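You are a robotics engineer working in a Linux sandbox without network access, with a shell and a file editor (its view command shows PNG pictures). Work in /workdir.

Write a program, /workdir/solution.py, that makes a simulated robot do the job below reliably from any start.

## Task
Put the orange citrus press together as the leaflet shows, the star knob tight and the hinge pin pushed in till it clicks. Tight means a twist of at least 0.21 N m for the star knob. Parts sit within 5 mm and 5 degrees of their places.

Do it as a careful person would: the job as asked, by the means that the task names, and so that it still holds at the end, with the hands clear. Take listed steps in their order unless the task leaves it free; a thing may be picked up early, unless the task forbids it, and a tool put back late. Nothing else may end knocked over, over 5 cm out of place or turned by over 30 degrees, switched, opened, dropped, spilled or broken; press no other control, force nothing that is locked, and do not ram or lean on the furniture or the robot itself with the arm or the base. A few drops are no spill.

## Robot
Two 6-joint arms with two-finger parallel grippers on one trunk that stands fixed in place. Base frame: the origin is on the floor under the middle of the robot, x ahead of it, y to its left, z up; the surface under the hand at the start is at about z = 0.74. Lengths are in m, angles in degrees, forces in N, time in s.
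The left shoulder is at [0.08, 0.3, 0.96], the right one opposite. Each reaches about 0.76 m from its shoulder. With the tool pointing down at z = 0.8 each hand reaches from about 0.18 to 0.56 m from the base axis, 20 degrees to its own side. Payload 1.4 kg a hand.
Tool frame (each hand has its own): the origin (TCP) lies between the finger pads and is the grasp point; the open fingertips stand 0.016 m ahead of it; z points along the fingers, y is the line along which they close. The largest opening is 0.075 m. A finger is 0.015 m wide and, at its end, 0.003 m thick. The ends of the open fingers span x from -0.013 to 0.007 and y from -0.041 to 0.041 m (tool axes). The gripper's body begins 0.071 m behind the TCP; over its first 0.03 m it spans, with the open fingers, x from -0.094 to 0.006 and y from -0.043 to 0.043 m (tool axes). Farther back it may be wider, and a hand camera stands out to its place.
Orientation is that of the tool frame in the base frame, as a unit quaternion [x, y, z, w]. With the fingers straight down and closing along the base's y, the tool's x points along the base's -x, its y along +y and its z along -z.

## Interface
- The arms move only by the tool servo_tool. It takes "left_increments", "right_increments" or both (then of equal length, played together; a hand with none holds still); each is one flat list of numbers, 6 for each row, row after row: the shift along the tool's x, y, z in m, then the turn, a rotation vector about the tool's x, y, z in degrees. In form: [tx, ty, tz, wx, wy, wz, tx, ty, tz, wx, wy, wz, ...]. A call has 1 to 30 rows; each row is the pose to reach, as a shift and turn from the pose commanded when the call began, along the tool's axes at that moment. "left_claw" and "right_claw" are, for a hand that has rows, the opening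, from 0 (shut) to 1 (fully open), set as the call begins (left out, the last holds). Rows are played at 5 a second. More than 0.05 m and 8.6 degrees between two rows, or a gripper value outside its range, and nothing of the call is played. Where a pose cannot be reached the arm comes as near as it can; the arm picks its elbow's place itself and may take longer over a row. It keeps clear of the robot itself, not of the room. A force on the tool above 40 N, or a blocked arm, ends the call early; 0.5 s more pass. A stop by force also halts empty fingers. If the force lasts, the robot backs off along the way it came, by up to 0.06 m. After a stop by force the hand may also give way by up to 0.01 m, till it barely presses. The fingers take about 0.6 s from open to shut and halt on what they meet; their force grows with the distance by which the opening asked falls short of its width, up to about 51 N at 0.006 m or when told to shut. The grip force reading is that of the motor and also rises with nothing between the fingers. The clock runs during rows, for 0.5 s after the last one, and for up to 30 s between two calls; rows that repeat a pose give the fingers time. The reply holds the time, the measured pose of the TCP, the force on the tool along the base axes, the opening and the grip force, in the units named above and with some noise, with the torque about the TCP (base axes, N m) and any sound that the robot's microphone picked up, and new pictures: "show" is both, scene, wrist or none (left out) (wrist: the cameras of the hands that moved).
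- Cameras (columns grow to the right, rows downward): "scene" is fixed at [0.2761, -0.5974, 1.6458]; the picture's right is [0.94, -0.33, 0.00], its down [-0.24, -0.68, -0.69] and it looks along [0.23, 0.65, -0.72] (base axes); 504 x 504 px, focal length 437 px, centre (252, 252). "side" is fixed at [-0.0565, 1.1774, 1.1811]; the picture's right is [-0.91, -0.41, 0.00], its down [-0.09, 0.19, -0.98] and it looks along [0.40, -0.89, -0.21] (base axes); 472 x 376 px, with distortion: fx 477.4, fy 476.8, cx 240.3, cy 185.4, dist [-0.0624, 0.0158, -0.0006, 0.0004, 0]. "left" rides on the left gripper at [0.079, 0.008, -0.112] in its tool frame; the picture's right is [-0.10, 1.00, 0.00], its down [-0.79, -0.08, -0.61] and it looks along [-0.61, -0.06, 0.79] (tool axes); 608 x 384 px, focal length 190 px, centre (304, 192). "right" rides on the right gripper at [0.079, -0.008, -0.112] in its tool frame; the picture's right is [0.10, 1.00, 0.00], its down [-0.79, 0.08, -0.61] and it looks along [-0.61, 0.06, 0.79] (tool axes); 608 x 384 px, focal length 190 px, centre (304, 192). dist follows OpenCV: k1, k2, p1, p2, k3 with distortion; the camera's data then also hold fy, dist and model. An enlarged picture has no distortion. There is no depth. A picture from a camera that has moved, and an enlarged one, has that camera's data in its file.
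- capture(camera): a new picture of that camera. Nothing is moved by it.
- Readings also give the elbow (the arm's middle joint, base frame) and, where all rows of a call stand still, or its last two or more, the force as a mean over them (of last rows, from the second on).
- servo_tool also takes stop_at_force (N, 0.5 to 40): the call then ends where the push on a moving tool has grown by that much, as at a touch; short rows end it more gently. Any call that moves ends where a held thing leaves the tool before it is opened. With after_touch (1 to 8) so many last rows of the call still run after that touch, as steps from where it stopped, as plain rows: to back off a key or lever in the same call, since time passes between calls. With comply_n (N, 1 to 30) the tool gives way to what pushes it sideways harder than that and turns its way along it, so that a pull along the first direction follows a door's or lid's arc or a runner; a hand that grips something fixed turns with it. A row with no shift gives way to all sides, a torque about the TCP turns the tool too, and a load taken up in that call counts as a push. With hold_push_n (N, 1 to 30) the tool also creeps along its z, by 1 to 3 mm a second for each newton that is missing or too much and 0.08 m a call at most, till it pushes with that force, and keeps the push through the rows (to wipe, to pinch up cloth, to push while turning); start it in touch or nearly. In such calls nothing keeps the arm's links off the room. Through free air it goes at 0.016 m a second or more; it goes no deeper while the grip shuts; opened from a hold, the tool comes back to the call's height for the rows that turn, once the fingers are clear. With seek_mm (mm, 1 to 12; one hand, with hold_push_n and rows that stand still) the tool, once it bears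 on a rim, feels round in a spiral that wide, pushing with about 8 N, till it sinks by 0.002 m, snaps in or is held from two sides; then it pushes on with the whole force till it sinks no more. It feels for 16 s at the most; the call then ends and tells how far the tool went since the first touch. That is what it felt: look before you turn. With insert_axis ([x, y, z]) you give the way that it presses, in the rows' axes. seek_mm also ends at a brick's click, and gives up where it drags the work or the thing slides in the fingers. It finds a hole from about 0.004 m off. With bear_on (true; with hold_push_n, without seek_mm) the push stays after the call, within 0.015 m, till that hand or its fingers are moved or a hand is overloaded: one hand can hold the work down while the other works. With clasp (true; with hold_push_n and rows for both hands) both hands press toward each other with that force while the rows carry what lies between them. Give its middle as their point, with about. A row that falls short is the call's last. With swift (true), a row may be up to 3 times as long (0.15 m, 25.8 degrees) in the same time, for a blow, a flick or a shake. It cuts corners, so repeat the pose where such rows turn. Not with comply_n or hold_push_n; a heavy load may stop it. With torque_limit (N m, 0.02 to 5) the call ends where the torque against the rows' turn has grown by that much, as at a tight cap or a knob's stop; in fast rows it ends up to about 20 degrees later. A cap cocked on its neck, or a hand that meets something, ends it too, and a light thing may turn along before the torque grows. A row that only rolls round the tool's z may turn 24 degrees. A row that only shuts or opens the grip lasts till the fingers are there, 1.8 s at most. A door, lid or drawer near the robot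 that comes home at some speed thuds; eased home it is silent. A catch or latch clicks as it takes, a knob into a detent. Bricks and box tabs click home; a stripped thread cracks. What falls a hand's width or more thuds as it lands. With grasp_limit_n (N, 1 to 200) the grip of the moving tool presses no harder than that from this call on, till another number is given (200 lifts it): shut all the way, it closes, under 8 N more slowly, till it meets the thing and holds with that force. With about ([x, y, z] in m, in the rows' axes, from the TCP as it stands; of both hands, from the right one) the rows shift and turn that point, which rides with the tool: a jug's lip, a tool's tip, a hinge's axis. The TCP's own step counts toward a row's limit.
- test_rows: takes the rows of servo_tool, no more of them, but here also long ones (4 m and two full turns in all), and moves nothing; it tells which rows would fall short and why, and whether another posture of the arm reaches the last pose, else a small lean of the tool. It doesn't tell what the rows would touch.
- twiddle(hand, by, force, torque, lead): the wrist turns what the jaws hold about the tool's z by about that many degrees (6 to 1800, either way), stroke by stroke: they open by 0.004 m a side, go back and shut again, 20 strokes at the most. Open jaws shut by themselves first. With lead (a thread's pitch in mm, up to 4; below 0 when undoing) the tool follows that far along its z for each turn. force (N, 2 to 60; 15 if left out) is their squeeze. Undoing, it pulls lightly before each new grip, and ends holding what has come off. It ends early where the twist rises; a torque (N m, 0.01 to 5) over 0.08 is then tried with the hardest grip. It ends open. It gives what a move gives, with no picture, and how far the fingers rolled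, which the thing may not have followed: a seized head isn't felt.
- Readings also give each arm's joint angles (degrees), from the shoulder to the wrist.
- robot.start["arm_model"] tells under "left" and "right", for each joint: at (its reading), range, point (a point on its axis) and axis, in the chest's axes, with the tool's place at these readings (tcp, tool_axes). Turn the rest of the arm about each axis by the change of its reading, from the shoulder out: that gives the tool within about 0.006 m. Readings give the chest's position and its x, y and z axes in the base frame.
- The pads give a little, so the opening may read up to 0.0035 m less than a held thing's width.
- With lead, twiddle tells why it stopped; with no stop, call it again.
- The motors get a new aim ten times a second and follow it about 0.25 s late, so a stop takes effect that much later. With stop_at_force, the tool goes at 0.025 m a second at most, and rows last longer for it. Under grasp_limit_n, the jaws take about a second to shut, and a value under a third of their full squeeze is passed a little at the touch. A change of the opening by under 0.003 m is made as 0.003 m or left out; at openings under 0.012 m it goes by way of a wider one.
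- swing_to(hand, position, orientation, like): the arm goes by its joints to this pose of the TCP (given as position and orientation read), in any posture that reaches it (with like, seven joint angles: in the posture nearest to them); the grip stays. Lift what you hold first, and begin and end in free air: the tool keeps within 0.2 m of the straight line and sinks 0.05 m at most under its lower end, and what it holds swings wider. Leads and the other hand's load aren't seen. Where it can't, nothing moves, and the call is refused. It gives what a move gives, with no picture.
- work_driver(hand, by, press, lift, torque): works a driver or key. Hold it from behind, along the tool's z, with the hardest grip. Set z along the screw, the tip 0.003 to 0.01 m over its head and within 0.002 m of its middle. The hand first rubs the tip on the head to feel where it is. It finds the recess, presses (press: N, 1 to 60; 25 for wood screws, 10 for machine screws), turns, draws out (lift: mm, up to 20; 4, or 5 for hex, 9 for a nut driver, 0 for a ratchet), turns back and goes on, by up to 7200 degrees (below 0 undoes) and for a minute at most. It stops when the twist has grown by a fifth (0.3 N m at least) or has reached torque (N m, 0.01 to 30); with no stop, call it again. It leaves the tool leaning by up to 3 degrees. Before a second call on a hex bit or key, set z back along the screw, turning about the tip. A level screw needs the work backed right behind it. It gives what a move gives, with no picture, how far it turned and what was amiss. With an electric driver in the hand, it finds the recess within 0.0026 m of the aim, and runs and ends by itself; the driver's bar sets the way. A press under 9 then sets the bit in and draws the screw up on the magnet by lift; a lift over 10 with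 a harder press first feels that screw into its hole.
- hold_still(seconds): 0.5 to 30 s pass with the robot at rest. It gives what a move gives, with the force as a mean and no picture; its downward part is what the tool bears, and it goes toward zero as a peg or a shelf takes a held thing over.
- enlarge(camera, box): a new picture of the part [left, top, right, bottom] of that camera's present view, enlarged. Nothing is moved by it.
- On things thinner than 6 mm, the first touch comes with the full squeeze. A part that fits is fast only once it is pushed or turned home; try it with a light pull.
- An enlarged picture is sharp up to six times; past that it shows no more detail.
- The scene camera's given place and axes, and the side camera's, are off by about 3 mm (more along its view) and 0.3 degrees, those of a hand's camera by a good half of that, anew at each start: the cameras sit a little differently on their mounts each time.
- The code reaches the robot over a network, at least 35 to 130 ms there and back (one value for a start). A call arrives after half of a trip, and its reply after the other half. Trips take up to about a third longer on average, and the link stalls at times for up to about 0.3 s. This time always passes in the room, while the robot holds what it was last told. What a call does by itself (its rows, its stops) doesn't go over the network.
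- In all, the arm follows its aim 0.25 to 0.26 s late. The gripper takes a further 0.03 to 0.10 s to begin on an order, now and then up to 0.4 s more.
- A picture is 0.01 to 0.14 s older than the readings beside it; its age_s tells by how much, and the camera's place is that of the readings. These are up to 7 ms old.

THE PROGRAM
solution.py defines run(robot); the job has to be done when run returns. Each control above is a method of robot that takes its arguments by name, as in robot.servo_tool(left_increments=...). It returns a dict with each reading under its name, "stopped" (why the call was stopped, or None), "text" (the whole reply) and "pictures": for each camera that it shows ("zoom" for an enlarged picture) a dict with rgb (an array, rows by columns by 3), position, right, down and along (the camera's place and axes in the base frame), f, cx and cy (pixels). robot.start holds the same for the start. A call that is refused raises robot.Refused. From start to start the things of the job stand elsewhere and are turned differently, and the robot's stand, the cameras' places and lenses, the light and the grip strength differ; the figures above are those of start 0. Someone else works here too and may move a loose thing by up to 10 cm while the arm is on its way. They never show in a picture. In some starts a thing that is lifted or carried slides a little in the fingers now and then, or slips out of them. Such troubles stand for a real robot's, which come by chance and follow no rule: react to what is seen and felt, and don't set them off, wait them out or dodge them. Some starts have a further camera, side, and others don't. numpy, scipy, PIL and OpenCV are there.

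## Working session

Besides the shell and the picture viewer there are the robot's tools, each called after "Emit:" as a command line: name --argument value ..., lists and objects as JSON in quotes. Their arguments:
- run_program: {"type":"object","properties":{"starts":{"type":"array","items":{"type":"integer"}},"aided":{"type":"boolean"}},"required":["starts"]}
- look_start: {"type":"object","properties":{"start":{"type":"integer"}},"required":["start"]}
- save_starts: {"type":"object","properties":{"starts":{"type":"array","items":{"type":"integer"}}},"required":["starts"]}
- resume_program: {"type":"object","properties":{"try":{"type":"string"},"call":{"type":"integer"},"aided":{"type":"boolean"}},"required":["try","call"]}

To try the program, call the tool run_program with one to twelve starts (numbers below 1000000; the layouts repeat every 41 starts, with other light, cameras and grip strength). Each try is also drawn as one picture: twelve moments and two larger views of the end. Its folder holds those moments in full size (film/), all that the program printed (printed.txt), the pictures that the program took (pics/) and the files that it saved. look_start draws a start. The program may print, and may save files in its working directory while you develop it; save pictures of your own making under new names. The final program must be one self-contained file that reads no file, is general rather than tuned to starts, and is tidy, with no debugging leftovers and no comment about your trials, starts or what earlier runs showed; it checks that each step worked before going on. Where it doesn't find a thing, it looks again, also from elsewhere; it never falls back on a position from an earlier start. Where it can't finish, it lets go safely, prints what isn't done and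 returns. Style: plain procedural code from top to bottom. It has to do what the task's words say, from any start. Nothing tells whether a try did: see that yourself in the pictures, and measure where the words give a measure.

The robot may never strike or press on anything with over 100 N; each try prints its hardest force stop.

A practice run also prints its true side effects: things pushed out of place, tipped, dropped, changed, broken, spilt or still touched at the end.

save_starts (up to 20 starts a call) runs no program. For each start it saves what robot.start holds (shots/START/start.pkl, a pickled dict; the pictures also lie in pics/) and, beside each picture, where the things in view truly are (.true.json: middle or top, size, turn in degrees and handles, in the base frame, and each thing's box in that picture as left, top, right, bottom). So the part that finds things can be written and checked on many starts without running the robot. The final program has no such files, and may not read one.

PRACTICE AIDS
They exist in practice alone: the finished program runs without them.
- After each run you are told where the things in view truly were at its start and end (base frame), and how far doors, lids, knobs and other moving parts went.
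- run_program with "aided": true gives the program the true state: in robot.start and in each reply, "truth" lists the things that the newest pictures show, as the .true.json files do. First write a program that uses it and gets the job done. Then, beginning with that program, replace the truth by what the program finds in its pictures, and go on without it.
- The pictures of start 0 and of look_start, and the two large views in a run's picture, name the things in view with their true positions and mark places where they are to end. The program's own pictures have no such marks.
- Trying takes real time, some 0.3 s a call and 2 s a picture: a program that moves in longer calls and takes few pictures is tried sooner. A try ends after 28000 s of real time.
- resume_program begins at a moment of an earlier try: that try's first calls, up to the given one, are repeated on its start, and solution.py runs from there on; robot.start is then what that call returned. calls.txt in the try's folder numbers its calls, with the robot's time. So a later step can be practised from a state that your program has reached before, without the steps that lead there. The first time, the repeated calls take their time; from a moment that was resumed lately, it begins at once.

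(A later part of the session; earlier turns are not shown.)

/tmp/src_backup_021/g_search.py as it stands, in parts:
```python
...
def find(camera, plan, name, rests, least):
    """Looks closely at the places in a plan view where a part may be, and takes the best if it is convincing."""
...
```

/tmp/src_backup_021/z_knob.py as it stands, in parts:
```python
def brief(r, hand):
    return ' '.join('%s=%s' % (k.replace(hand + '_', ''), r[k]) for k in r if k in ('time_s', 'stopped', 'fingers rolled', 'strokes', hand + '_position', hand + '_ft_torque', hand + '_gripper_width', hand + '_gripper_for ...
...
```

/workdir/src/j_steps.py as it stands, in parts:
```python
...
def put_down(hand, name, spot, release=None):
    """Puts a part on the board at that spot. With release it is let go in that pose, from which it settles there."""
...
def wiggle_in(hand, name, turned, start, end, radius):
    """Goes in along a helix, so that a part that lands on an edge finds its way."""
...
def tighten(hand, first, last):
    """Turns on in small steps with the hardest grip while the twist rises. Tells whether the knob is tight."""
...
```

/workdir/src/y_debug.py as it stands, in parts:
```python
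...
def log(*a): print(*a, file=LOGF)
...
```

Emit:
run_program --starts '[3,8,12,22,31,35,10,14,1,5]' --aided true

```text
start 3: the program ran to its end; ended at 409 s after 369 calls; force stops 0; side effects: gift pineapple tipped; garden cap tipped; press stand on the floor; press arm on the floor; gift pineapple on the floor; garden cap on the floor; picture: runs/021_start3/film.png
truly, at the start (base frame, m): citrus press stand middle [0.462, 0.109, 0.85], turned 40.0 degrees; ring arm middle [0.495, -0.119, 0.767], turned -90.0 degrees; juice funnel middle [0.647, -0.316, 0.774], turned 83.0 degrees; reamer cone middle [0.464, -0.33, 0.769], turned -17.0 degrees; fork head middle [0.4, -0.057, 0.767], turned -90.0 degrees; press lever middle [0.61, -0.134, 0.786], turned -90.0 degrees; star knob middle [0.454, -0.236, 0.76], turned -32.0 degrees; hinge pin middle [0.395, -0.145, 0.759], turned -90.0 degrees; dried pineapple packet middle [0.4, 0.255, 0.753], turned -82.0 degrees; parts board middle [0.51, -0.19, 0.744], turned -90.0 degrees; filler cap middle [0.38, 0.34, 0.749], turned -90.0 degrees; candied ginger tin middle [0.51, 0.258, 0.753], turned -105.0 degrees; chard marker middle [0.465, 0.375, 0.775], turned -90.0 degrees; level float middle [0.375, 0.415, 0.781], turned -90.0 degrees; vent cap middle [0.52, -0.425, 0.75], turned -90.0 degrees; kale marker middle [0.515, 0.375, 0.775], turned -90.0 degrees
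truly, at the end (base frame, m): citrus press stand middle [0.339, 0.481, 0.054], turned -112.0 degrees; ring arm middle [0.366, 0.469, 0.053], turned -113.0 degrees; juice funnel middle [0.65, -0.325, 0.774], turned 84.0 degrees; reamer cone middle [0.467, -0.341, 0.769], turned -16.0 degrees; fork head middle [0.401, -0.069, 0.767], turned -89.0 degrees; press lever middle [0.611, -0.144, 0.786], turned -89.0 degrees; star knob middle [0.457, -0.247, 0.76], turned -31.0 degrees; hinge pin middle [0.397, -0.157, 0.759], turned -89.0 degrees
Not done: ring arm, funnel, reamer cone, fork head, star knob, lever, hinge pin. Last trouble: the stand is nowhere to be seen

start 8: the program ran to its end; ended at 642 s after 446 calls; force stops 0; side effects: none; picture: runs/021_start8/film.png
truly, at the start (base frame, m): citrus press stand middle [0.451, 0.283, 0.85], turned -1.0 degrees; ring arm middle [0.44, 0.05, 0.767], turned -104.0 degrees; juice funnel middle [0.497, -0.16, 0.774], turned -104.0 degrees; reamer cone middle [0.388, -0.103, 0.769], turned -104.0 degrees; fork head middle [0.362, 0.132, 0.767], turned -104.0 degrees; press lever middle [0.548, 0.008, 0.786], turned -104.0 degrees; star knob middle [0.316, -0.003, 0.76], turned 69.0 degrees; hinge pin middle [0.337, 0.048, 0.759], turned -104.0 degrees; dried pineapple packet middle [0.3, 0.405, 0.753], turned -82.0 degrees; parts board middle [0.438, -0.023, 0.744], turned -104.0 degrees; candied ginger tin middle [0.41, 0.408, 0.753], turned -105.0 degrees; filler cap middle [0.28, 0.49, 0.749], turned -90.0 degrees; chard marker middle [0.365, 0.525, 0.775], turned -90.0 degrees; vent cap middle [0.42, -0.275, 0.75], turned -90.0 degrees; berry bar middle [0.515, 0.4, 0.75], turned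 -96.0 degrees; kale marker middle [0.415, 0.525, 0.775], turned -90.0 degrees
truly, at the end (base frame, m): citrus press stand middle [0.384, 0.298, 0.85], turned -2.0 degrees; ring arm middle [0.385, 0.298, 0.87], turned -2.0 degrees; juice funnel middle [0.411, 0.298, 0.857], turned 12.0 degrees; reamer cone middle [0.412, 0.298, 0.887], turned -77.0 degrees; fork head middle [0.339, 0.299, 0.93], turned -2.0 degrees; press lever middle [0.446, 0.297, 0.906], turned -1.0 degrees; star knob middle [0.326, 0.299, 0.959], turned 129.0 degrees; hinge pin middle [0.356, 0.291, 0.933], turned -2.0 degrees; filler cap middle [0.28, 0.49, 0.749], turned -90.0 degrees; level float middle [0.275, 0.565, 0.781], turned -90.0 degrees; dried pineapple packet middle [0.3, 0.405, 0.753], turned -82.0 degrees

start 12: the program ran to its end; ended at 457 s after 245 calls; force stops 0; side effects: none; picture: runs/021_start12/film.png
truly, at the start (base frame, m): citrus press stand middle [0.467, 0.256, 0.85], turned -93.0 degrees; ring arm middle [0.492, 0.031, 0.767], turned -92.0 degrees; juice funnel middle [0.644, -0.187, 0.774], turned 155.0 degrees; reamer cone middle [0.502, -0.142, 0.769], turned -90.0 degrees; fork head middle [0.4, 0.096, 0.767], turned -92.0 degrees; press lever middle [0.607, 0.011, 0.786], turned -92.0 degrees; star knob middle [0.319, -0.133, 0.754], turned -84.0 degrees; hinge pin middle [0.391, 0.009, 0.759], turned -92.0 degrees; drying tray middle [0.422, -0.44, 0.756], turned -90.0 degrees; dried pineapple packet middle [0.4, 0.405, 0.753], turned -82.0 degrees; candied ginger tin middle [0.51, 0.408, 0.753], turned -105.0 degrees; filler cap middle [0.38, 0.49, 0.749], turned -90.0 degrees; vent cap middle [0.52, -0.275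, 0.75], turned -90.0 degrees; chard marker middle [0.465, 0.525, 0.775], turned -90.0 degrees; dryer lid middle [0.418, -0.71, 0.758], turned -90.0 degrees; parts board middle [0.504, -0.041, 0.744], turned -92.0 degrees
truly, at the end (base frame, m): citrus press stand middle [0.409, 0.257, 0.85], turned 0.0 degrees; ring arm middle [0.409, 0.257, 0.87], turned 0.0 degrees; juice funnel middle [0.437, 0.257, 0.857], turned -160.0 degrees; reamer cone middle [0.438, 0.258, 0.887], turned -31.0 degrees; fork head middle [0.363, 0.257, 0.93], turned -1.0 degrees; press lever middle [0.607, 0.011, 0.786], turned -92.0 degrees; star knob middle [0.319, -0.133, 0.754], turned -84.0 degrees; hinge pin middle [0.391, 0.009, 0.759], turned -92.0 degrees
Not done: star knob, lever, hinge pin. Last trouble: the star knob is not where it was

start 22: the program ran to its end; ended at 990 s after 693 calls; force stops 0; side effects: none; picture: runs/021_start22/film.png
truly, at the start (base frame, m): citrus press stand middle [0.484, 0.227, 0.85], turned 159.0 degrees; ring arm middle [0.441, 0.001, 0.767], turned -90.0 degrees; juice funnel middle [0.545, -0.19, 0.774], turned -90.0 degrees; reamer cone middle [0.419, -0.194, 0.769], turned 112.0 degrees; fork head middle [0.346, 0.063, 0.767], turned -90.0 degrees; press lever middle [0.556, -0.015, 0.786], turned -90.0 degrees; star knob middle [0.306, -0.186, 0.76], turned 98.0 degrees; hinge pin middle [0.341, -0.025, 0.759], turned -90.0 degrees; parts board middle [0.456, -0.07, 0.744], turned -90.0 degrees; dried pineapple packet middle [0.35, 0.355, 0.753], turned -82.0 degrees; candied ginger tin middle [0.46, 0.358, 0.753], turned -105.0 degrees; filler cap middle [0.33, 0.44, 0.749], turned -90.0 degrees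; vent cap middle [0.47, -0.325, 0.75], turned -90.0 degrees; chard marker middle [0.415, 0.475, 0.775], turned -90.0 degrees; berry bar middle [0.565, 0.35, 0.75], turned -96.0 degrees; kale marker middle [0.465, 0.475, 0.775], turned -90.0 degrees
truly, at the end (base frame, m): citrus press stand middle [0.364, 0.227, 0.85], turned 2.0 degrees; ring arm middle [0.365, 0.227, 0.87], turned 2.0 degrees; juice funnel middle [0.391, 0.227, 0.857], turned -57.0 degrees; reamer cone middle [0.39, 0.227, 0.887], turned -133.0 degrees; fork head middle [0.319, 0.226, 0.93], turned 2.0 degrees; press lever middle [0.426, 0.228, 0.906], turned 1.0 degrees; star knob middle [0.306, 0.225, 0.959], turned -130.0 degrees; hinge pin middle [0.337, 0.219, 0.933], turned 2.0 degrees

start 31: the program ran to its end; ended at 1376 s after 868 calls; force stops 0; side effects: none; picture: runs/021_start31/film.png
truly, at the start (base frame, m): citrus press stand middle [0.473, 0.238, 0.85], turned 9.0 degrees; ring arm middle [0.484, -0.034, 0.767], turned -88.0 degrees; juice funnel middle [0.662, -0.256, 0.769], turned 6.0 degrees; reamer cone middle [0.408, -0.22, 0.769], turned 24.0 degrees; fork head middle [0.384, 0.052, 0.767], turned -87.0 degrees; press lever middle [0.644, 0.012, 0.786], turned 85.0 degrees; star knob middle [0.448, 0.14, 0.751], turned -122.0 degrees; hinge pin middle [0.384, -0.036, 0.759], turned -87.0 degrees; dried pineapple packet middle [0.4, 0.355, 0.753], turned -82.0 degrees; parts board middle [0.501, -0.076, 0.744], turned -87.0 degrees; filler cap middle [0.38, 0.44, 0.749], turned -90.0 degrees; candied ginger tin middle [0.51, 0.358, 0.753], turned -105.0 degrees; chard marker middle [0.465, 0.475, 0.775], turned -90.0 degrees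; level float middle [0.375, 0.515, 0.781], turned -90.0 degrees; kale marker middle [0.515, 0.475, 0.775], turned -90.0 degrees; vent cap middle [0.52, -0.325, 0.75], turned -90.0 degrees
truly, at the end (base frame, m): citrus press stand middle [0.407, 0.235, 0.85], turned 0.0 degrees; ring arm middle [0.407, 0.236, 0.87], turned 0.0 degrees; juice funnel middle [0.434, 0.236, 0.857], turned 57.0 degrees; reamer cone middle [0.435, 0.237, 0.887], turned 135.0 degrees; fork head middle [0.361, 0.236, 0.93], turned 0.0 degrees; press lever middle [0.469, 0.235, 0.906], turned -1.0 degrees; star knob middle [0.349, 0.236, 0.959], turned -69.0 degrees; hinge pin middle [0.379, 0.228, 0.933], turned 0.0 degrees

start 35: the program ran to its end; ended at 383 s after 263 calls; force stops 0; side effects: none; picture: runs/021_start35/film.png
truly, at the start (base frame, m): citrus press stand middle [0.365, 0.186, 0.85], turned 171.0 degrees; ring arm middle [0.329, -0.082, 0.767], turned -88.0 degrees; juice funnel middle [0.522, -0.257, 0.769], turned -61.0 degrees; reamer cone middle [0.319, -0.244, 0.769], turned -88.0 degrees; fork head middle [0.233, -0.023, 0.767], turned -88.0 degrees; press lever middle [0.495, -0.015, 0.786], turned -80.0 degrees; star knob middle [0.183, -0.289, 0.754], turned 96.0 degrees; hinge pin middle [0.23, -0.111, 0.759], turned -88.0 degrees; parts board middle [0.346, -0.153, 0.744], turned -88.0 degrees; dried pineapple packet middle [0.25, 0.305, 0.753], turned -82.0 degrees; vent cap middle [0.37, -0.375, 0.75], turned -90.0 degrees; candied ginger tin middle [0.36, 0.308, 0.753], turned -105.0 degrees; berry bar middle [0.465, 0.3, 0.75], turned -96.0 degrees; filler cap middle [0.23, 0.39, 0.749], turned -90.0 degrees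; chard marker middle [0.315, 0.425, 0.775], turned -90.0 degrees; lamp post middle [0.481, 0.398, 0.835], turned -90.0 degrees
truly, at the end (base frame, m): citrus press stand middle [0.353, 0.15, 0.85], turned 1.0 degrees; ring arm middle [0.353, 0.15, 0.87], turned 1.0 degrees; juice funnel middle [0.38, 0.151, 0.857], turned 6.0 degrees; reamer cone middle [0.382, 0.152, 0.887], turned -44.0 degrees; fork head middle [0.307, 0.149, 0.93], turned 0.0 degrees; press lever middle [0.548, -0.033, 0.762], turned -102.0 degrees; star knob middle [0.164, -0.301, 0.754], turned 83.0 degrees; hinge pin middle [0.249, -0.095, 0.759], turned -84.0 degrees; level float middle [0.225, 0.465, 0.781], turned -90.0 degrees; filler cap middle [0.23, 0.39, 0.749], turned -90.0 degrees; dried pineapple packet middle [0.25, 0.305, 0.753], turned -82.0 degrees; drying tray middle [0.272, -0.54, 0.756], turned -90.0 degrees; chard marker middle [0.315, 0.425, 0.775], turned -90.0 degrees; garden deck middle [0.245, 0.7, 0.751], turned -90.0 degrees
Not done: star knob, lever, hinge pin. Last trouble: no hand can take the star knob and bring it on

start 10: the program ran to its end; ended at 755 s after 516 calls; force stops 0; side effects: none; picture: runs/021_start10/film.png
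truly, at the start (base frame, m): citrus press stand middle [0.472, 0.248, 0.85], turned -175.0 degrees; ring arm middle [0.43, -0.015, 0.767], turned -85.0 degrees; juice funnel middle [0.598, -0.204, 0.774], turned -66.0 degrees; reamer cone middle [0.409, -0.183, 0.769], turned -71.0 degrees; fork head middle [0.329, 0.038, 0.767], turned -85.0 degrees; press lever middle [0.545, -0.02, 0.786], turned -85.0 degrees; star knob middle [0.31, -0.174, 0.76], turned -104.0 degrees; hinge pin middle [0.332, -0.05, 0.759], turned -85.0 degrees; dried pineapple packet middle [0.35, 0.355, 0.753], turned -82.0 degrees; parts board middle [0.451, -0.084, 0.744], turned -85.0 degrees; candied ginger tin middle [0.46, 0.358, 0.753], turned -105.0 degrees; filler cap middle [0.33, 0.44, 0.749], turned -90.0 degrees; vent cap middle [0.47, -0.325, 0.75], turned -90.0 degrees; chard marker middle [0.415, 0.475, 0.775], turned -90.0 degrees; berry bar middle [0.565, 0.35, 0.75], turned -96.0 degrees; kale marker middle [0.465, 0.475, 0.775], turned -90.0 degrees
truly, at the end (base frame, m): citrus press stand middle [0.35, 0.202, 0.85], turned 0.0 degrees; ring arm middle [0.35, 0.203, 0.87], turned 0.0 degrees; juice funnel middle [0.377, 0.203, 0.857], turned -6.0 degrees; reamer cone middle [0.377, 0.203, 0.887], turned -106.0 degrees; fork head middle [0.304, 0.203, 0.93], turned 0.0 degrees; press lever middle [0.411, 0.202, 0.906], turned -1.0 degrees; star knob middle [0.292, 0.203, 0.959], turned -76.0 degrees; hinge pin middle [0.322, 0.195, 0.933], turned -1.0 degrees

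start 14: the program ran to its end; ended at 641 s after 388 calls; force stops 0; side effects: none; picture: runs/021_start14/film.png
truly, at the start (base frame, m): citrus press stand middle [0.288, 0.218, 0.85], turned 157.0 degrees; ring arm middle [0.319, -0.021, 0.767], turned -91.0 degrees; juice funnel middle [0.474, -0.205, 0.774], turned 87.0 degrees; reamer cone middle [0.246, -0.215, 0.769], turned -158.0 degrees; fork head middle [0.225, 0.043, 0.767], turned -91.0 degrees; press lever middle [0.433, -0.039, 0.786], turned -91.0 degrees; star knob middle [0.217, -0.089, 0.76], turned -167.0 degrees; hinge pin middle [0.218, -0.044, 0.759], turned -91.0 degrees; parts board middle [0.332, -0.092, 0.744], turned -91.0 degrees; candied ginger tin middle [0.36, 0.358, 0.753], turned -105.0 degrees; dried pineapple packet middle [0.25, 0.355, 0.753], turned -82.0 degrees; berry bar middle [0.465, 0.35, 0.75], turned -96.0 degrees; lamp post middle [0.481, 0.448, 0.835], turned -90.0 degrees; kale marker middle [0.365, 0.475, 0.775], turned -90.0 degrees; chard marker middle [0.315, 0.475, 0.775], turned -90.0 degrees; basil marker middle [0.415, 0.475, 0.775], turned -90.0 degrees
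truly, at the end (base frame, m): citrus press stand middle [0.349, 0.199, 0.85], turned 1.0 degrees; ring arm middle [0.35, 0.199, 0.87], turned 1.0 degrees; juice funnel middle [0.376, 0.201, 0.857], turned 158.0 degrees; reamer cone middle [0.378, 0.201, 0.887], turned -89.0 degrees; fork head middle [0.303, 0.198, 0.93], turned 2.0 degrees; press lever middle [0.411, 0.199, 0.906], turned 0.0 degrees; star knob middle [0.291, 0.197, 0.959], turned -78.0 degrees; hinge pin middle [0.218, -0.044, 0.759], turned -91.0 degrees; level float middle [0.225, 0.515, 0.781], turned -90.0 degrees; filler cap middle [0.23, 0.44, 0.749], turned -90.0 degrees; drying tray middle [0.272, -0.49, 0.756], turned -90.0 degrees; dried pineapple packet middle [0.25, 0.355, 0.753], turned -82.0 degrees; chard marker middle [0.315, 0.475, 0.775], turned -90.0 degrees
Not done: hinge pin. Last trouble: the hinge pin is not where it was

start 1: the program ran to its end; ended at 818 s after 523 calls; force stops 0; side effects: none; picture: runs/021_start1/film.png
truly, at the start (base frame, m): citrus press stand middle [0.426, 0.183, 0.85], turned -7.0 degrees; ring arm middle [0.445, -0.019, 0.767], turned -90.0 degrees; juice funnel middle [0.602, -0.222, 0.774], turned 7.0 degrees; reamer cone middle [0.354, -0.225, 0.769], turned 3.0 degrees; fork head middle [0.35, 0.043, 0.767], turned -90.0 degrees; press lever middle [0.59, 0.053, 0.786], turned -83.0 degrees; star knob middle [0.348, -0.13, 0.76], turned -90.0 degrees; hinge pin middle [0.345, -0.045, 0.759], turned -90.0 degrees; parts board middle [0.46, -0.09, 0.744], turned -90.0 degrees; dried pineapple packet middle [0.35, 0.355, 0.753], turned -82.0 degrees; vent cap middle [0.47, -0.325, 0.75], turned -90.0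 degrees; candied ginger tin middle [0.46, 0.358, 0.753], turned -105.0 degrees; filler cap middle [0.33, 0.44, 0.749], turned -90.0 degrees; berry bar middle [0.565, 0.35, 0.75], turned -96.0 degrees; chard marker middle [0.415, 0.475, 0.775], turned -90.0 degrees; drying tray middle [0.372, -0.49, 0.756], turned -90.0 degrees
truly, at the end (base frame, m): citrus press stand middle [0.374, 0.183, 0.85], turned 1.0 degrees; ring arm middle [0.375, 0.183, 0.87], turned 1.0 degrees; juice funnel middle [0.401, 0.185, 0.857], turned 67.0 degrees; reamer cone middle [0.402, 0.186, 0.887], turned 76.0 degrees; fork head middle [0.329, 0.182, 0.93], turned 1.0 degrees; press lever middle [0.436, 0.181, 0.906], turned -1.0 degrees; star knob middle [0.316, 0.182, 0.959], turned -83.0 degrees; hinge pin middle [0.347, 0.175, 0.933], turned 1.0 degrees

start 5: the program ran to its end; ended at 340 s after 216 calls; force stops 0; side effects: none; picture: runs/021_start5/film.png
truly, at the start (base frame, m): citrus press stand middle [0.369, 0.261, 0.85], turned 98.0 degrees; ring arm middle [0.327, 0.026, 0.767], turned -91.0 degrees; juice funnel middle [0.513, -0.209, 0.769], turned -75.0 degrees; reamer cone middle [0.285, -0.173, 0.769], turned 112.0 degrees; fork head middle [0.234, 0.09, 0.767], turned -91.0 degrees; press lever middle [0.478, 0.028, 0.786], turned 71.0 degrees; star knob middle [0.197, -0.092, 0.76], turned 73.0 degrees; hinge pin middle [0.227, 0.002, 0.759], turned -91.0 degrees; parts board middle [0.341, -0.046, 0.744], turned -91.0 degrees; vent cap middle [0.37, -0.275, 0.75], turned -90.0 degrees; dried pineapple packet middle [0.25, 0.405, 0.753], turned -82.0 degrees; candied ginger tin middle [0.36, 0.408, 0.753], turned -105.0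 degrees; berry bar middle [0.465, 0.4, 0.75], turned -96.0 degrees; filler cap middle [0.23, 0.49, 0.749], turned -90.0 degrees; lamp post middle [0.481, 0.498, 0.835], turned -90.0 degrees; chard marker middle [0.315, 0.525, 0.775], turned -90.0 degrees
truly, at the end (base frame, m): citrus press stand middle [0.343, 0.255, 0.85], turned 1.0 degrees; ring arm middle [0.344, 0.255, 0.87], turned 1.0 degrees; juice funnel middle [0.37, 0.257, 0.857], turned -25.0 degrees; reamer cone middle [0.372, 0.258, 0.887], turned -135.0 degrees; fork head middle [0.297, 0.255, 0.93], turned 0.0 degrees; press lever middle [0.478, 0.028, 0.786], turned 71.0 degrees; star knob middle [0.197, -0.092, 0.76], turned 73.0 degrees; hinge pin middle [0.227, 0.002, 0.759], turned -91.0 degrees; filler cap middle [0.23, 0.49, 0.749], turned -90.0 degrees; dried pineapple packet middle [0.25, 0.405, 0.753], turned -82.0 degrees; drying tray middle [0.272, -0.44, 0.756], turned -90.0 degrees
Not done: star knob, lever, hinge pin. Last trouble: the star knob is not where it was
```

```bash
cd /workdir; cat > brief.sh <<'E'
#!/bin/bash
# brief.sh RUNNO [starts]: troubles and ends
r=$1; shift
for d in $(if [ $# = 0 ]; then ls -d /workdir/runs/${r}_*; else for s in "$@"; do echo /workdir/runs/${r}_start$s; done; fi); do echo "== $(basename $d)"; grep -v '^  ' $d/log.txt | grep -v '^next_step\|^line_up\|^find(\|^bring\|^slide_in\|^leave\|^move_stand\|^recover\|^survey\|^start_thr' | sed 's/(left /(l /;s/(right /(r /;s/ \.//g;s/^wiggle_in.*/~/;s/^take//;s/ w[0-9]*)/)/;s/^put_down.*#/v/;s/ lean/ /;s/TROUBLE the /!!/;s/ is not where it was/ lost/;s/^tighten.*#/tight/;s/) #/)/' | tr '\n' ' ' | cut -c1-1100; echo; done
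E
./brief.sh 021
```

```text
== 021_start1
(l stand 10)21 (l ring 30)47 (r funnel 45)77 (l cone 40)137 (l head 10)166 v174 (l head 30)182 (l knob 0)211 ~ screw_down(left)235 tight318 (l lever 50)330 v338 (l lever 20)347 ~ ~ ~ !!stand lost find_in_hand(l lever)399 !!stand lost find_in_hand(l lever)410 put_aside(l lever)418 v418 (l lever 20)427 ~ (r pin 10)455 v467 (l pin 10)475 push_pin(l)497 click_pin()506 END calls 523 sim 818s fast ['knob', 'pin'] real 1863s cpu 123s fitted ['ring', 'funnel', 'cone', 'head', 'knob', 'lever', 'pin'] 

== 021_start10
(l stand 30)26 !!stand lost (l stand 20)36 (l stand 0)79 (l ring 4)116 (r funnel 45)142 (l cone 35)176 (l head 0)205 (r knob 0)235 v247 (l knob 0)255 ~ screw_down(left)286 tight367 (l lever 50)377 v387 (l lever 20)395 ~ (l pin 10)429 push_pin(l)446 !!hinge pin is not in the fingers as it was find_in_hand(l pin)453 put_aside(l pin)454 v454 (l pin 10)462 push_pin(l)479 ~ click_pin()498 END calls 516 sim 755s fast ['knob', 'pin'] real 1799s cpu 113s fitted ['ring', 'funnel', 'cone', 'head', 'knob', 'lever', 'pin'] 

== 021_start12
(l stand 0)18 (l ring 30)53 (r funnel 55)83 (l cone 40)135 (l head 10)165 v177 (l head 30)186 (r knob 40)215 !!star knob lost (r knob 40)224 !!star knob lost (r knob 40)232 !!star knob lost (r knob 40)240 !!star knob lost END calls 245 sim 457s fast [] real 1144s cpu 158s fitted ['ring', 'funnel', 'cone', 'head'] 

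== 021_start14
(l stand 10)20 (l stand 0)56 !!stand lost (l stand 0)66 (l ring 4)94 (r funnel 40)124 (l cone 30)159 (l head 20)188 (l knob 0)214 ~ screw_down(left)236 tight312 (l lever 20)322 ~ ~ (r pin 0)358 !!hinge pin lost (r pin 0)367 !!hinge pin lost (r pin 0)375 !!hinge pin lost (r pin 0)383 !!hinge pin lost END calls 388 sim 641s fast ['knob'] real 1615s cpu 102s fitted ['ring', 'funnel', 'cone', 'head', 'knob', 'lever'] 

== 021_start22
(l stand 30)20 (l stand 0)60 (l ring 4)99 (r funnel 50)129 ~ ~ ~ !!funnel does not go in find_in_hand(r funnel)254 ~ ~ ~ (l cone 40)327 (l head 10)359 v369 (l head 30)378 (r knob 0)410 v422 (l knob 0)431 ~ screw_down(left)457 tight538 (r lever 47)549 v561 !!right arm was stopped on its way (r lever 15)569 v582 (l lever 20)591 ~ (l pin 0)627 v637 (l pin 10)646 push_pin(l)666 click_pin()675 END calls 693 sim 990s fast ['knob', 'pin'] real 2260s cpu 145s fitted ['ring', 'funnel', 'cone', 'head', 'knob', 'lever', 'pin'] 

== 021_start3
(l stand 20)22 (l ring 30)50 !!stand lost find_in_hand(l ring)84 give_up_holding(left)85 !!stand is nowhere to be seen !!stand is nowhere to be seen !!stand is nowhere to be seen !!stand is nowhere to be seen END calls 369 sim 409s fast [] real 1149s cpu 135s fitted [] 

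== 021_start31
(l stand 10)21 (l ring 30)47 (r funnel 65)73 ~ (l cone 40)133 (l head 10)160 (l knob 150)188 !!star knob lost (l knob 150)209 !!star knob lost (r knob 140)232 v245 !!star knob lost (l knob 40)261 v272 (l knob 0)280 ~ screw_down(left)310 tight393 (l lever 45)404 v416 (l lever 20)424 ~ ~ !!stand lost find_in_hand(l lever)475 put_aside(l lever)482 v482 (l lever 20)492 ~ (l pin 0)522 v532 (l pin 10)541 push_pin(l)558 ~ ~ !!hinge pin is not in the fingers as it was find_in_hand(l pin)592 push_pin(l)607 ~ ~ ~ !!hinge pin does not go in find_in_hand(l pin)661 put_aside(l pin)662 v662 (l pin 10)670 push_pin(l)687 ~ ~ !!hinge pin is not in the fingers as it was find_in_hand(l pin)721 push_pin(l)729 ~ ~ ~ !!hinge pin does not go in find_in_hand(l pin)769 put_aside(l pin)770 v770 (l pin 0)778 push_pin(l)796 ~ !!hinge pin is not in the fingers as it was find_in_hand(l pin)820 push_pin(l)831 ~ click_pin()850 END calls 868 sim 1376s fast ['knob', 'pin'] real 3251s cpu 266s fitted ['ring', 'funnel', 'cone', 'head', 'knob', 'lever', 'pin'] 

== 021_start35
(l stand 10)17 (l stand 0)57 (l ring 4)89 (r funnel 55)122 (l cone 40)168 (l head 20)201 (r knob 130)236 !!star knob lost TROUBLE no hand can take the star knob and bring it on TROUBLE no hand can take the star knob and bring it on TROUBLE no hand can take the star knob and bring it on TROUBLE no hand can take the star knob and bring it on END calls 263 sim 383s fast [] real 967s cpu 91s fitted ['ring', 'funnel', 'cone', 'head'] 

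== 021_start5
(l stand 10)23 (l ring 4)60 (r funnel 55)86 (l cone 30)119 (l head 20)154 (l knob 0)180 !!star knob lost (l knob 0)189 !!star knob lost (l knob 0)199 !!star knob lost (l knob 0)209 !!star knob lost END calls 216 sim 340s fast [] real 885s cpu 66s fitted ['ring', 'funnel', 'cone', 'head'] 

== 021_start8
(l stand 10)25 (l ring 4)63 (l funnel 45)96 (l cone 25)139 (l head 0)169 (l knob 0)197 ~ screw_down(left)220 tight297 (r lever 45)307 v320 (l lever 20)329 ~ ~ (l pin 0)373 v384 (l pin 10)393 push_pin(l)407 ~ click_pin()429 END calls 446 sim 642s fast ['knob', 'pin'] real 1659s cpu 96s fitted ['ring', 'funnel', 'cone', 'head', 'knob', 'lever', 'pin'] 
```

View /workdir/runs/021_start3/film.png

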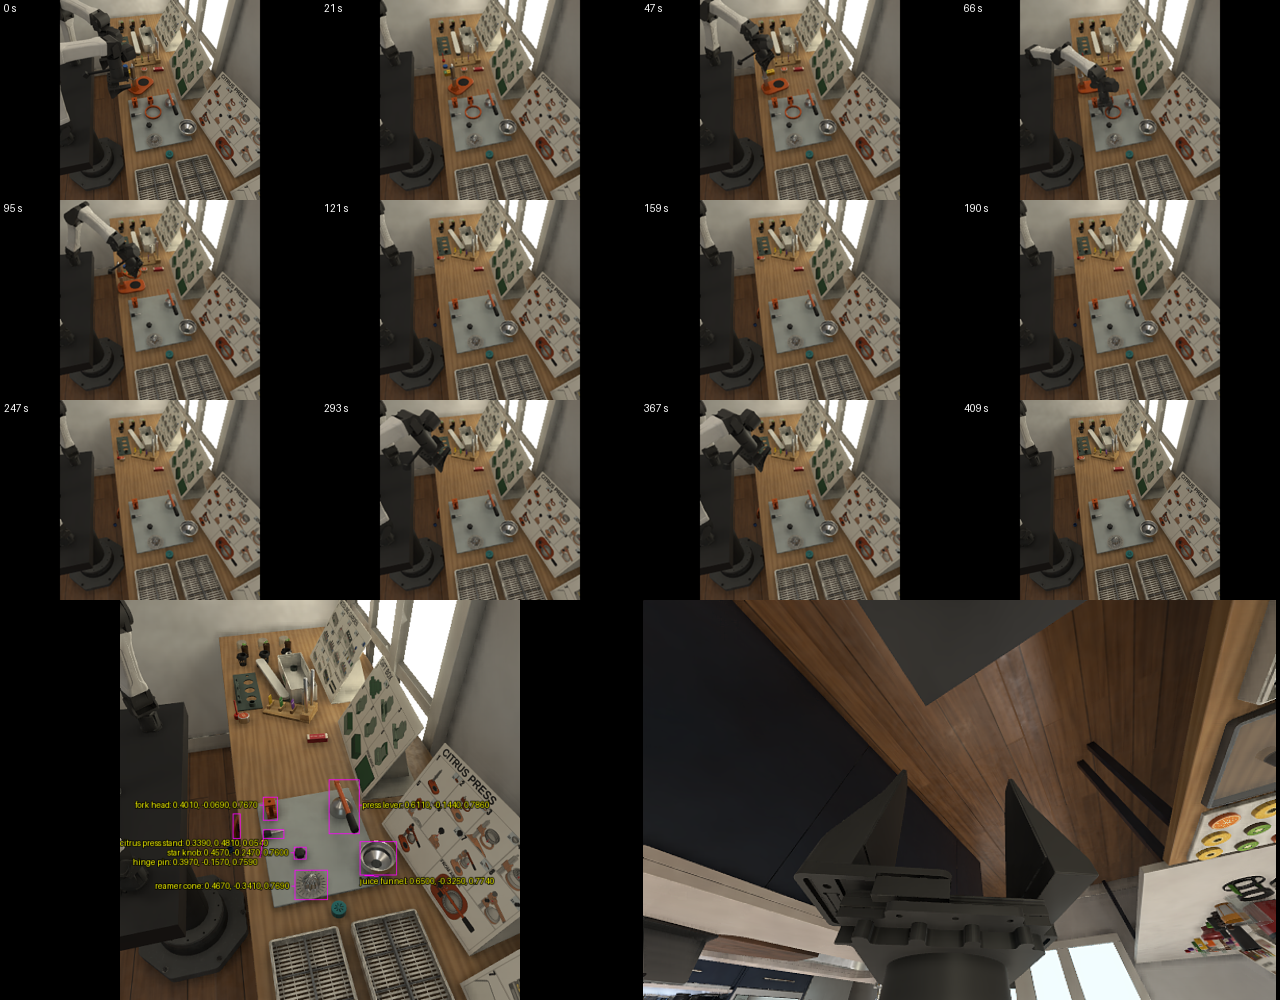

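```bash
cd /workdir && awk '/^bring/{p=1} p' runs/021_start3/log.txt | cut -c1-150 | head -90
```

```text
bring(left ring .) #60
  #61 s l n21  off [-3.  -1.4  2.2] 0.4 F[-1  1  0] w7.7 
line_up(left ring . 0.113) #61
  m64 #62 l ring ok sc0.67 ev73 su1 co0.62 len579 d[ 0.3  0.5 -0.3][ 0.1 -0.4  0. ] 0.0s
  m65 #62 l ring~ ok sc0.67 ev75 su0 co0.62 len575 d[ 0.4  0.6 -0.4][ 0.2 -0.5 -0. ] 0.2s
    learn m64 err [7.5 4.9 0.9] off 121.7 2.6 0.6
  m66 #62 l stand ok sc0.75 ev62 su0 co0.74 len410 d[ 1.4 -0.  -0.6][-0.1 -0.2  0.2] 0.1s
    learn m66 err [ 7.   5.3 -0. ] 
  #63 s l n2  off [-0.8 -0.3 -2.9] 0.3 F[ 4 -3  0] w7.7 
  #64 s l n1  off [ 1.1 -1.2  0.8] 0.5 F[-1  0 -3] w7.7 
  #65 s l n1  off [1.4 0.3 0.8] 0.3 F[-3  2 -3] w7.7 
  #66 s l n1  off [-0.8 -0.  -0.7] 0.4 F[ 3 -2  2] w7.7 
  m67 #67 l ring ok sc0.63 ev69 su0 co0.58 len579 d[ 0.   0.1 -0.2][-0.1 -0.   0.1] 0.0s
  m68 #67 l ring~ ok sc0.63 ev69 su0 co0.58 len575 d[ 0.   0.1 -0.2][-0.1 -0.   0.1] 0.2s
    learn m67 err [7.2 5.7 1.5] off 112.7 0.6 0.3
  m69 #67 l stand ok sc0.77 ev61 su2 co0.73 len403 d[0.1 0.8 0. ][-0.1 -0.1  0.2] 0.0s
    learn m69 err [ 6.9  5.7 -0. ] 
  #68 s l n1  off [-0.1  0.2 -0.6] 0.3 F[ 4 -3  0] w7.7 
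  #69 s l n1  off [-0.4  0.8 -0.9] 0.3 F[ 0  0 -2] w7.7 
  #70 s l n1  off [-0.3  0.6 -0.7] 0.3 F[ 2 -1 -2] w7.7 
  #71 s l n1  off [ 0.2 -0.3  0.1] 0.2 F[ 2 -1 -2] w7.7 
  #72 s l n5 12 off [-0.4  0.2  2. ] 0.3 F[ 2 -2  0] w7.7 
line_up(left ring . 0.091) #72
  m70 #73 l ring ok sc0.60 ev66 su0 co0.60 len580 d[ 0.   0.1 -0.1][-0. -0. -0.] 0.0s
  m71 #73 l ring~ ok sc0.60 ev65 su0 co0.60 len575 d[ 0.   0.1 -0.2][-0. -0. -0.] 0.2s
    learn m70 err [7.7 4.8 1.7] off 93.5 0.1 0.3
  m72 #73 l stand ok sc0.78 ev63 su1 co0.66 len410 d[ 1.1 -0.3 -0. ][-0.1 -0.1  0. ] 0.0s
    learn m72 err [ 7.   5.8 -0. ] 
  #74 s l n1  off [ 0.6 -0.3 -0.2] 0.0 F[-4  3 -3] w7.7 
  m73 #75 l ring ok sc0.59 ev63 su0 co0.60 len575 d[ 0.   0.1 -0.1][-0. -0.  0.] 0.0s
  m74 #75 l ring~ ok sc0.59 ev63 su0 co0.60 len575 d[ 0.   0.1 -0.1][-0. -0. -0.] 0.2s
    learn m73 err [6.5 5.2 1.3] off 91.2 1.0 0.1
  m75 #75 l stand ok sc0.77 ev62 su0 co0.67 len399 d[-0.1  0.   0.2][-0.1  0.1  0.2] 0.0s
    learn m75 err [ 7.   5.9 -0. ] 
  #76 s l n1  off [ 0.2 -0.1  0.6] 0.2 F[ 0  0 -1] w7.7 
  #77 s l n1  off [-0.8 -0.4 -0.5] 0.1 F[ 1 -1  0] w7.7 
  #78 s l n1  off [ 0.1  0.4 -0.3] 0.1 F[-1  1 -2] w7.7 
slide_in(left ring .) #78
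  #79 s l n7 14 off [0.1 0.1 1.3] 0.1 F[1 0 0] w7.7 
  m76 #80 l ring ok sc0.56 ev59 su0 co0.59 len575 d[-0.   0.  -0.1][ 0.1 -0.   0.1] 0.0s
  m77 #80 l ring~ ok sc0.56 ev59 su0 co0.58 len568 d[-0.   0.  -0.1][0.1 0.  0.1] 0.2s
    learn m76 err [7.  5.  0.4] off 80.4 0.1 0.2
  m78 #80 l stand ok sc0.77 ev67 su1 co0.65 len439 d[-0.2  0.3  0.6][-0.1  0.2 -0. ] 0.0s
    learn m78 err [ 7.1  6.  -0. ] 
  #81 s l n22 14 off [ 0.2 -0.4  1.2] 0.8 F[-1 -2  3] w7.7 
  m79 #82 l ring ok sc0.48 ev35 su5 co0.65 len487 d[0.  0.3 1. ][ 0.8  0.1 -0.1] 0.0s
  m80 #82 l ring~ ok sc0.49 ev42 su0 co0.64 len485 d[-0.   0.3  1.1][ 1.2  0.1 -0.1] 0.2s
    learn m80 err [ 7.3  4.5 -0.3] off 0.9 0.6 0.7
  m81 #82 l stand NO sc0.54 ev45 su2 co0.47 len480 d[ 0.1 -0.3 -0.4][ 0.4 -0.2 -0. ] 0.0s
  m82 #82 l stand NO sc0.64 ev57 su1 co0.47 len477 d[ 0.1 -0.7 -0.2][ 0.3 -0.   0.3] 0.2s
TROUBLE the stand is not where it was
recover() #82
  #83 s l n1 on  off [-0.1 -0.1  0. ] 0.6 F[-2 -1  3] w7.7 
  #84 s l n5  off [ -7.8   0.7 -13.2] 2.6 F[  2  -1 -16] w7.6 
find_in_hand(left ring) #84
  m83 #85 l ring NO sc0.43 ev32 su9 co0.50 len633 d[  3.4   2.  -15.6][-3.1 -8.2 -2. ] 0.1s
  m84 #85 l ring NO sc0.29 ev15 su6 co0.50 len633 d[-2.2  2.7 10.2][-4.4 13.1 -1.7] 0.1s
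  m85 #85 l ring NO sc0.07 ev-11 su4 co0.29 len358 d[ 4.7 -1.2 -9.5][-0.7  8.4 -1.1] 0.1s
  m86 #85 l ring NO sc0.12 ev-6 su2 co0.34 len642 d[-5.3  2.   2.2][ 1.  -1.  -1.6] 0.1s
  m87 #85 l ring NO sc0.03 ev-11 su0 co0.15 len368 d[-1.  -0.6  1.4][ 0.9 -4.4 -0.6] 0.1s
  m88 #85 l ring NO sc0.10 ev-10 su2 co0.39 len673 d[-6.3  0.1  3.2][-2.9  0.9 -2.9] 0.1s
  m89 #85 l ring NO sc0.07 ev-12 su1 co0.26 len675 d[ 1.3  0.9 -4.7][-0.6  1.7  0.6] 0.1s
  m90 #85 l ring NO sc-0.01 ev-25 su1 co0.15 len656 d[ 2.4 -1.   2.3][ 0.4 -4.9 -2.9] 0.1s
  m91 #85 l ring NO sc0.08 ev-12 su1 co0.28 len650 d[ 4.1  0.4 -0.4][ 1.1 -2.1  3.3] 0.1s
give_up_holding(left) #85
  #86 s l n10  off [-8.8 56.2 26.5] 14.9 F[-4  5 22] w6.9 
  #87 s l n16 8 off [  0.6   9.9 100.2] 4.4 F[ 0  4 15] w6.4 stopped in row 5 (left hand): the force on the tool changed by as much as was asked; the 
  #88 s l n1 on  off [-0.2  0.9  0.2] 0.2 F[-1  4 17] w6.4 
  #89 s l n3 on w=18 200 off [ 1.9  1.9 -3.4] 0.4 F[0 6 8] w19.0 
  #90 s l n1  off [-0.   0.  -0.1] 0.0 F[0 6 8] w19.0 
next_step() #90
survey(ring) #90
  #91 s l n18  off [  9.7 -26.6 -88.7] 9.6 F[ 3 -1 -1] w17.6 
   EXTRA heard thud, thud, thud
  #92 s l n18 on  off [ -3.6 -21.1 -73.7] 8.1 F[-2  2  1] w17.5 
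find(scene . stand . 0.3) #94
  m92 #95 s stand NO sc0.02 ev-19 su0 co0.55 len1186 d[-0.2  0.5  0.5][-0.  -0.   0.6] 0.2s
  m93 #96 s stand NO sc0.03 ev-19 su1 co0.67 len1286 d[-4.9 -2.1  0.9][0.  0.  1.6] 0.2s
  m94 #97 s stand NO sc0.03 ev-19 su0 co0.34 len1270 d[ 0.5 -1.7  1.4][ 0.  0. -1.] 0.2s
  m95 #98 s stand NO sc0.03 ev-19 su0 co0.36 len1263 d[-0.6 -1.6 -0.1][ 0.  0. -0.] 0.2s
  m96 #97 s stand NO sc0.03 ev-18 su0 co0.30 len1260 d[ 2.2 -0.3 -0.4][ 0.1  0.  -0.7] 0.2s
  m97 #98 s stand NO sc0.02 ev-20 su0 co0.37 len1256 d[0.5 2.5 0.1][-0.   0.  -1.3] 0.2s
  m98 #97 s stand NO sc0.02 ev-20 su1 co0.31 len1282 d[ 3.4 -1.2 -0.1][-0.  -0.  -1.2] 0.1s
find(scene . ring . 0.3) #98
  m99 #99 s ring NO sc0.03 ev-19 su1 co0.17 len842 d[ 1.3  2.7 -0.8][ 5.  -0.7  1.7] 0.2s
  m100 #100 s ring NO sc0.09 ev-10 su1 co0.25 len763 d[-1.4 -0.9 -4.5][6.9 0.7 1.8] 0.2s
  m101 #100 s ring NO sc0.04 ev-16 su0 co0.29 len775 d[-0.4 -1.2 -0.4][-0.9 -0.2 -0.5] 0.1s
  m102 #100 s ring NO sc0.04 ev-17 su0 co0.27 len792 d[-1.2 -0.1  1.4][-3.7 -1.5 -0.3] 0.2s
  m103 #101 s ring NO sc0.04 ev-17 su1 co0.12 len836 d[-3.7  2.5 -1.8][ 2.6 -1.5 -1.6] 0.2s
  m104 #102 s ring NO sc0.06 ev-14 su0 co0.16 len661 d[-1.9  1.6  0.6][-3.   1.2  0.9] 0.2s
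```

```bash
cd /workdir && grep -n "def colour_maps" -B2 -A22 src/c_match.py; grep -n "def layers_of" -A22 src/c_fit.py; cat rep.py; for s in 1 31 10 14; do grep -B7 "^TROUBLE the stand" runs/021_start$s/log.txt | grep "  m\|TROU" | cut -c1-120; done
```

```text
20-
21-
22:def colour_maps(layers):
23-    redness, brightness, warmth = cv2.split(layers)
24-    dark = np.clip((np.percentile(brightness, 70) - brightness - 0.35) / 0.3, 0, 1)
25-    orange = np.clip((redness - 0.42) / 0.18, 0, 1)
26-    grey = np.clip((0.27 - redness) / 0.12, 0, 1) * np.clip((0.65 - warmth) / 0.25, 0, 1)
27-    return [0 * dark, orange, dark * (1 - orange), 0.5 * (1 - orange + grey), grey * (1 - dark)]
28-
29-
30-def evenly(weights, count):
31-    """Indices drawn at even steps of these weights."""
32-    return np.searchsorted(np.cumsum(weights), (np.arange(count) + 0.5) / count * weights.sum())
33-
34-
35-def template(view, m, T, others=(), clip=True, edges=70, patches=26):
36-    """Points of a mesh, seen at T, at which a picture should show an edge or a colour. None if too little is seen."""
37-    samples = outline(view, m, T, others, 2 * edges, clip)
38-    if samples is None:
39-        return None
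40-    P = apply(T, m['skin'])
41-    depth, material, normal, owner = cast(facing([(m, T)] + list(others)), P / P[:, 2:])
42-    seen = (owner == 0) & (depth > P[:, 2] - 0.001) & (np.abs((normal * unit(P)).sum(1)) > 0.3)
43-    if clip:
44-        seen &= ((project(view, P) > 0) & (project(view, P) < view['size'])).all(1)
5:def layers_of(rgb, blur=0.8):
6-    """Redness, brightness and warmth, on log scales."""
7-    r, g, b = cv2.split(cv2.GaussianBlur(rgb.astype(np.float32), (0, 0), blur))
8-    return cv2.merge([np.log((r + 14) / (g + 14)), np.log((r + g + b) / 3 + 22), np.log((r + 20) / (b + 20))])
9-
10-
11-def as_view(picture):
12-    """A picture with its camera."""
13-    rgb = picture['rgb']
14-    f, cx, cy = picture['f'], picture['cx'] - 0.5, picture['cy'] - 0.5
15-    if picture.get('dist') is not None:
16-        K = np.array([[f, 0, cx], [0, picture.get('fy', f), cy], [0, 0, 1]])
17-        rgb = cv2.undistort(rgb, K, np.array(picture['dist'], float), None,
18-                            np.array([[f, 0, cx], [0, f, cy], [0, 0, 1]]))
19-    axes = Rotation.from_matrix(np.array([picture['right'], picture['down'], picture['along']]).T).as_matrix()
20-    return dict(rgb=rgb, layers=layers_of(rgb), f=f, centre=np.array([cx, cy]), size=np.array(rgb.shape[1::-1]),
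21-                camera=pose(axes, picture['position']))
22-
23-
24-def project(view, P):
25-    """Pixels of points given in the camera's frame."""
26-    return view['centre'] + view['f'] * P[..., :2] / np.maximum(P[..., 2:], 1e-3)
27-
"""rep.py RUN m...  : replays fits of a run with the present code; overlays in /tmp/m.png (red = expected, green = fit)"""
from dev import *
load('e_world','f_look','g_search','h_plan'); from dev import *
def entries(run):
    out={}
    with open(f'/workdir/runs/{run}/fits.pkl','rb') as f:
        while True:
            try: e=pickle.load(f)
            except EOFError: break
            out[e[0]]=e[1:]
    return out
def restore(run,e):
    v,name,slack,st=e; world.clear(); world.update(pickle.loads(pickle.dumps(st)))
    rgb=cv2.imread(f'/workdir/runs/{run}/v{v["id"]:03d}.jpg')[...,::-1].copy()
    return dict(v,rgb=rgb,layers=layers_of(rgb)),name,slack
def overlay(v,name,f,label):
    img=v['rgb'][...,::-1].copy(); o=in_front(v,name)
    dots(img,v,MESH[name],relation(v['frame'],name)[0],o,count=60,col=(0,0,255))
    dots(img,v,MESH[name],f['T'],o,count=150,col=(0,255,0))
    cv2.putText(img,label,(4,22),0,.7,(0,0,0),4); cv2.putText(img,label,(4,22),0,.7,(0,255,255),2); return img
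if __name__=='__main__':
    ims=[]
    for a in sys.argv[1:]:
        if 'start' in a: run=a; E=entries(run); continue
        for n in (range(int(a.split('-')[0]),int(a.split('-')[1])+1) if '-' in a else [int(a)]):
            v,name,slack=restore(run,E[n]); f=best_fit(v,name,slack)
            print(run,n,name,'sc%.2f ev%.0f su%.0f co%.2f len%.0f'%(f['score'],f['evidence'],f['surprise'],f['colour'],1000*f['length']),(1000*f['offset'][:3]).round(1),np.degrees(f['offset'][3:]).round(1))
            ims.append(overlay(v,name,f,'%d %s %.2f'%(n,name,f['score'])))
    c=2 if len(ims)<=4 else 3 if len(ims)<=9 else 4
    mont(ims,c,w={2:608,3:480,4:400}[c])
  m296 #397 l lever ok sc0.50 ev10 su1 co0.86 len118 d[-0.3  0.2  0.4][-0.1  0.1 -0.2] 0.1s
  m297 #397 l lever~ ok sc0.54 ev11 su1 co0.83 len123 d[0.1 0.9 0.8][ 0.4  0.6 -1.5] 0.2s
  m298 #397 l head NO sc0.00 ev-0 su0 co0.00 len0 d[0. 0. 0.][0. 0. 0.] 0.0s
  m299 #397 l head NO sc0.54 ev1 su1 co1.00 len21 d[-1.2  2.   0. ][ 0.  0. -4.] 0.1s
TROUBLE the stand is not where it was
  m311 #408 l lever ok sc0.59 ev30 su2 co0.70 len281 d[-0.2 -0.2 -1. ][ 0.2 -0.6  0.2] 0.1s
  m312 #408 l lever~ ok sc0.60 ev30 su0 co0.79 len278 d[-1.2 -0.2 -2.3][ 0.4 -1.8 -0. ] 0.2s
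  m313 #408 l head NO sc0.42 ev4 su3 co0.47 len102 d[ 3.8  1.1 -0.7][-0.  -0.2 -0.1] 0.1s
  m314 #408 l head NO sc0.41 ev6 su1 co0.47 len106 d[ 3.8  0.8 -0.9][-0.1 -0.3  0.4] 0.3s
TROUBLE the stand is not where it was
  m351 #473 l lever ok sc0.59 ev29 su0 co0.93 len265 d[-0.1 -0.   0.1][-0.   0.1  0. ] 0.2s
  m352 #473 l lever~ ok sc0.60 ev30 su0 co0.93 len266 d[-0.2 -0.   0.3][-0.1  0.1  0. ] 0.3s
  m353 #473 l head NO sc0.60 ev7 su0 co0.50 len62 d[ 0.   0.4 -0.1][ 0.1 -0.1 -0. ] 0.1s
  m354 #473 l head NO sc0.61 ev7 su0 co0.50 len63 d[ 0.   0.6 -0.2][ 0.1 -0.1 -0.4] 0.3s
TROUBLE the stand is not where it was
  m36 #29 l stand NO sc0.08 ev-14 su5 co0.56 len556 d[ -6.6 -37.9   8.1][-1.7  0.4  3.9] 0.2s
  m37 #29 l stand~ NO sc0.07 ev-13 su3 co0.57 len479 d[ -0.5 -32.1  -9.2][-1.6 -0.9  1.6] 0.2s
TROUBLE the stand is not where it was
  m68 #59 l stand NO sc0.02 ev-21 su1 co0.22 len962 d[ 0.7  2.8 -0.1][ 0.6 -0.   0.1] 0.1s
  m69 #59 l stand~ NO sc0.02 ev-20 su1 co0.18 len966 d[-1.3  1.7  0. ][0.4 0.3 2.3] 0.1s
TROUBLE the stand is not where it was
```

```bash
cd /workdir && python3 rep.py 021_start3 80-82
```

```text
021_start3 80 ring sc0.46 ev37 su0 co0.63 len485 [0.  0.4 1.1] [ 1.2  0.1 -0.2]
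021_start3 81 stand sc0.51 ev40 su3 co0.46 len476 [ 0.3 -0.1 -0.8] [ 0.4 -0.2 -0. ]
021_start3 82 stand sc0.60 ev51 su0 co0.47 len453 [ 0.2 -0.9 -0.5] [0.  0.1 0.6]
```

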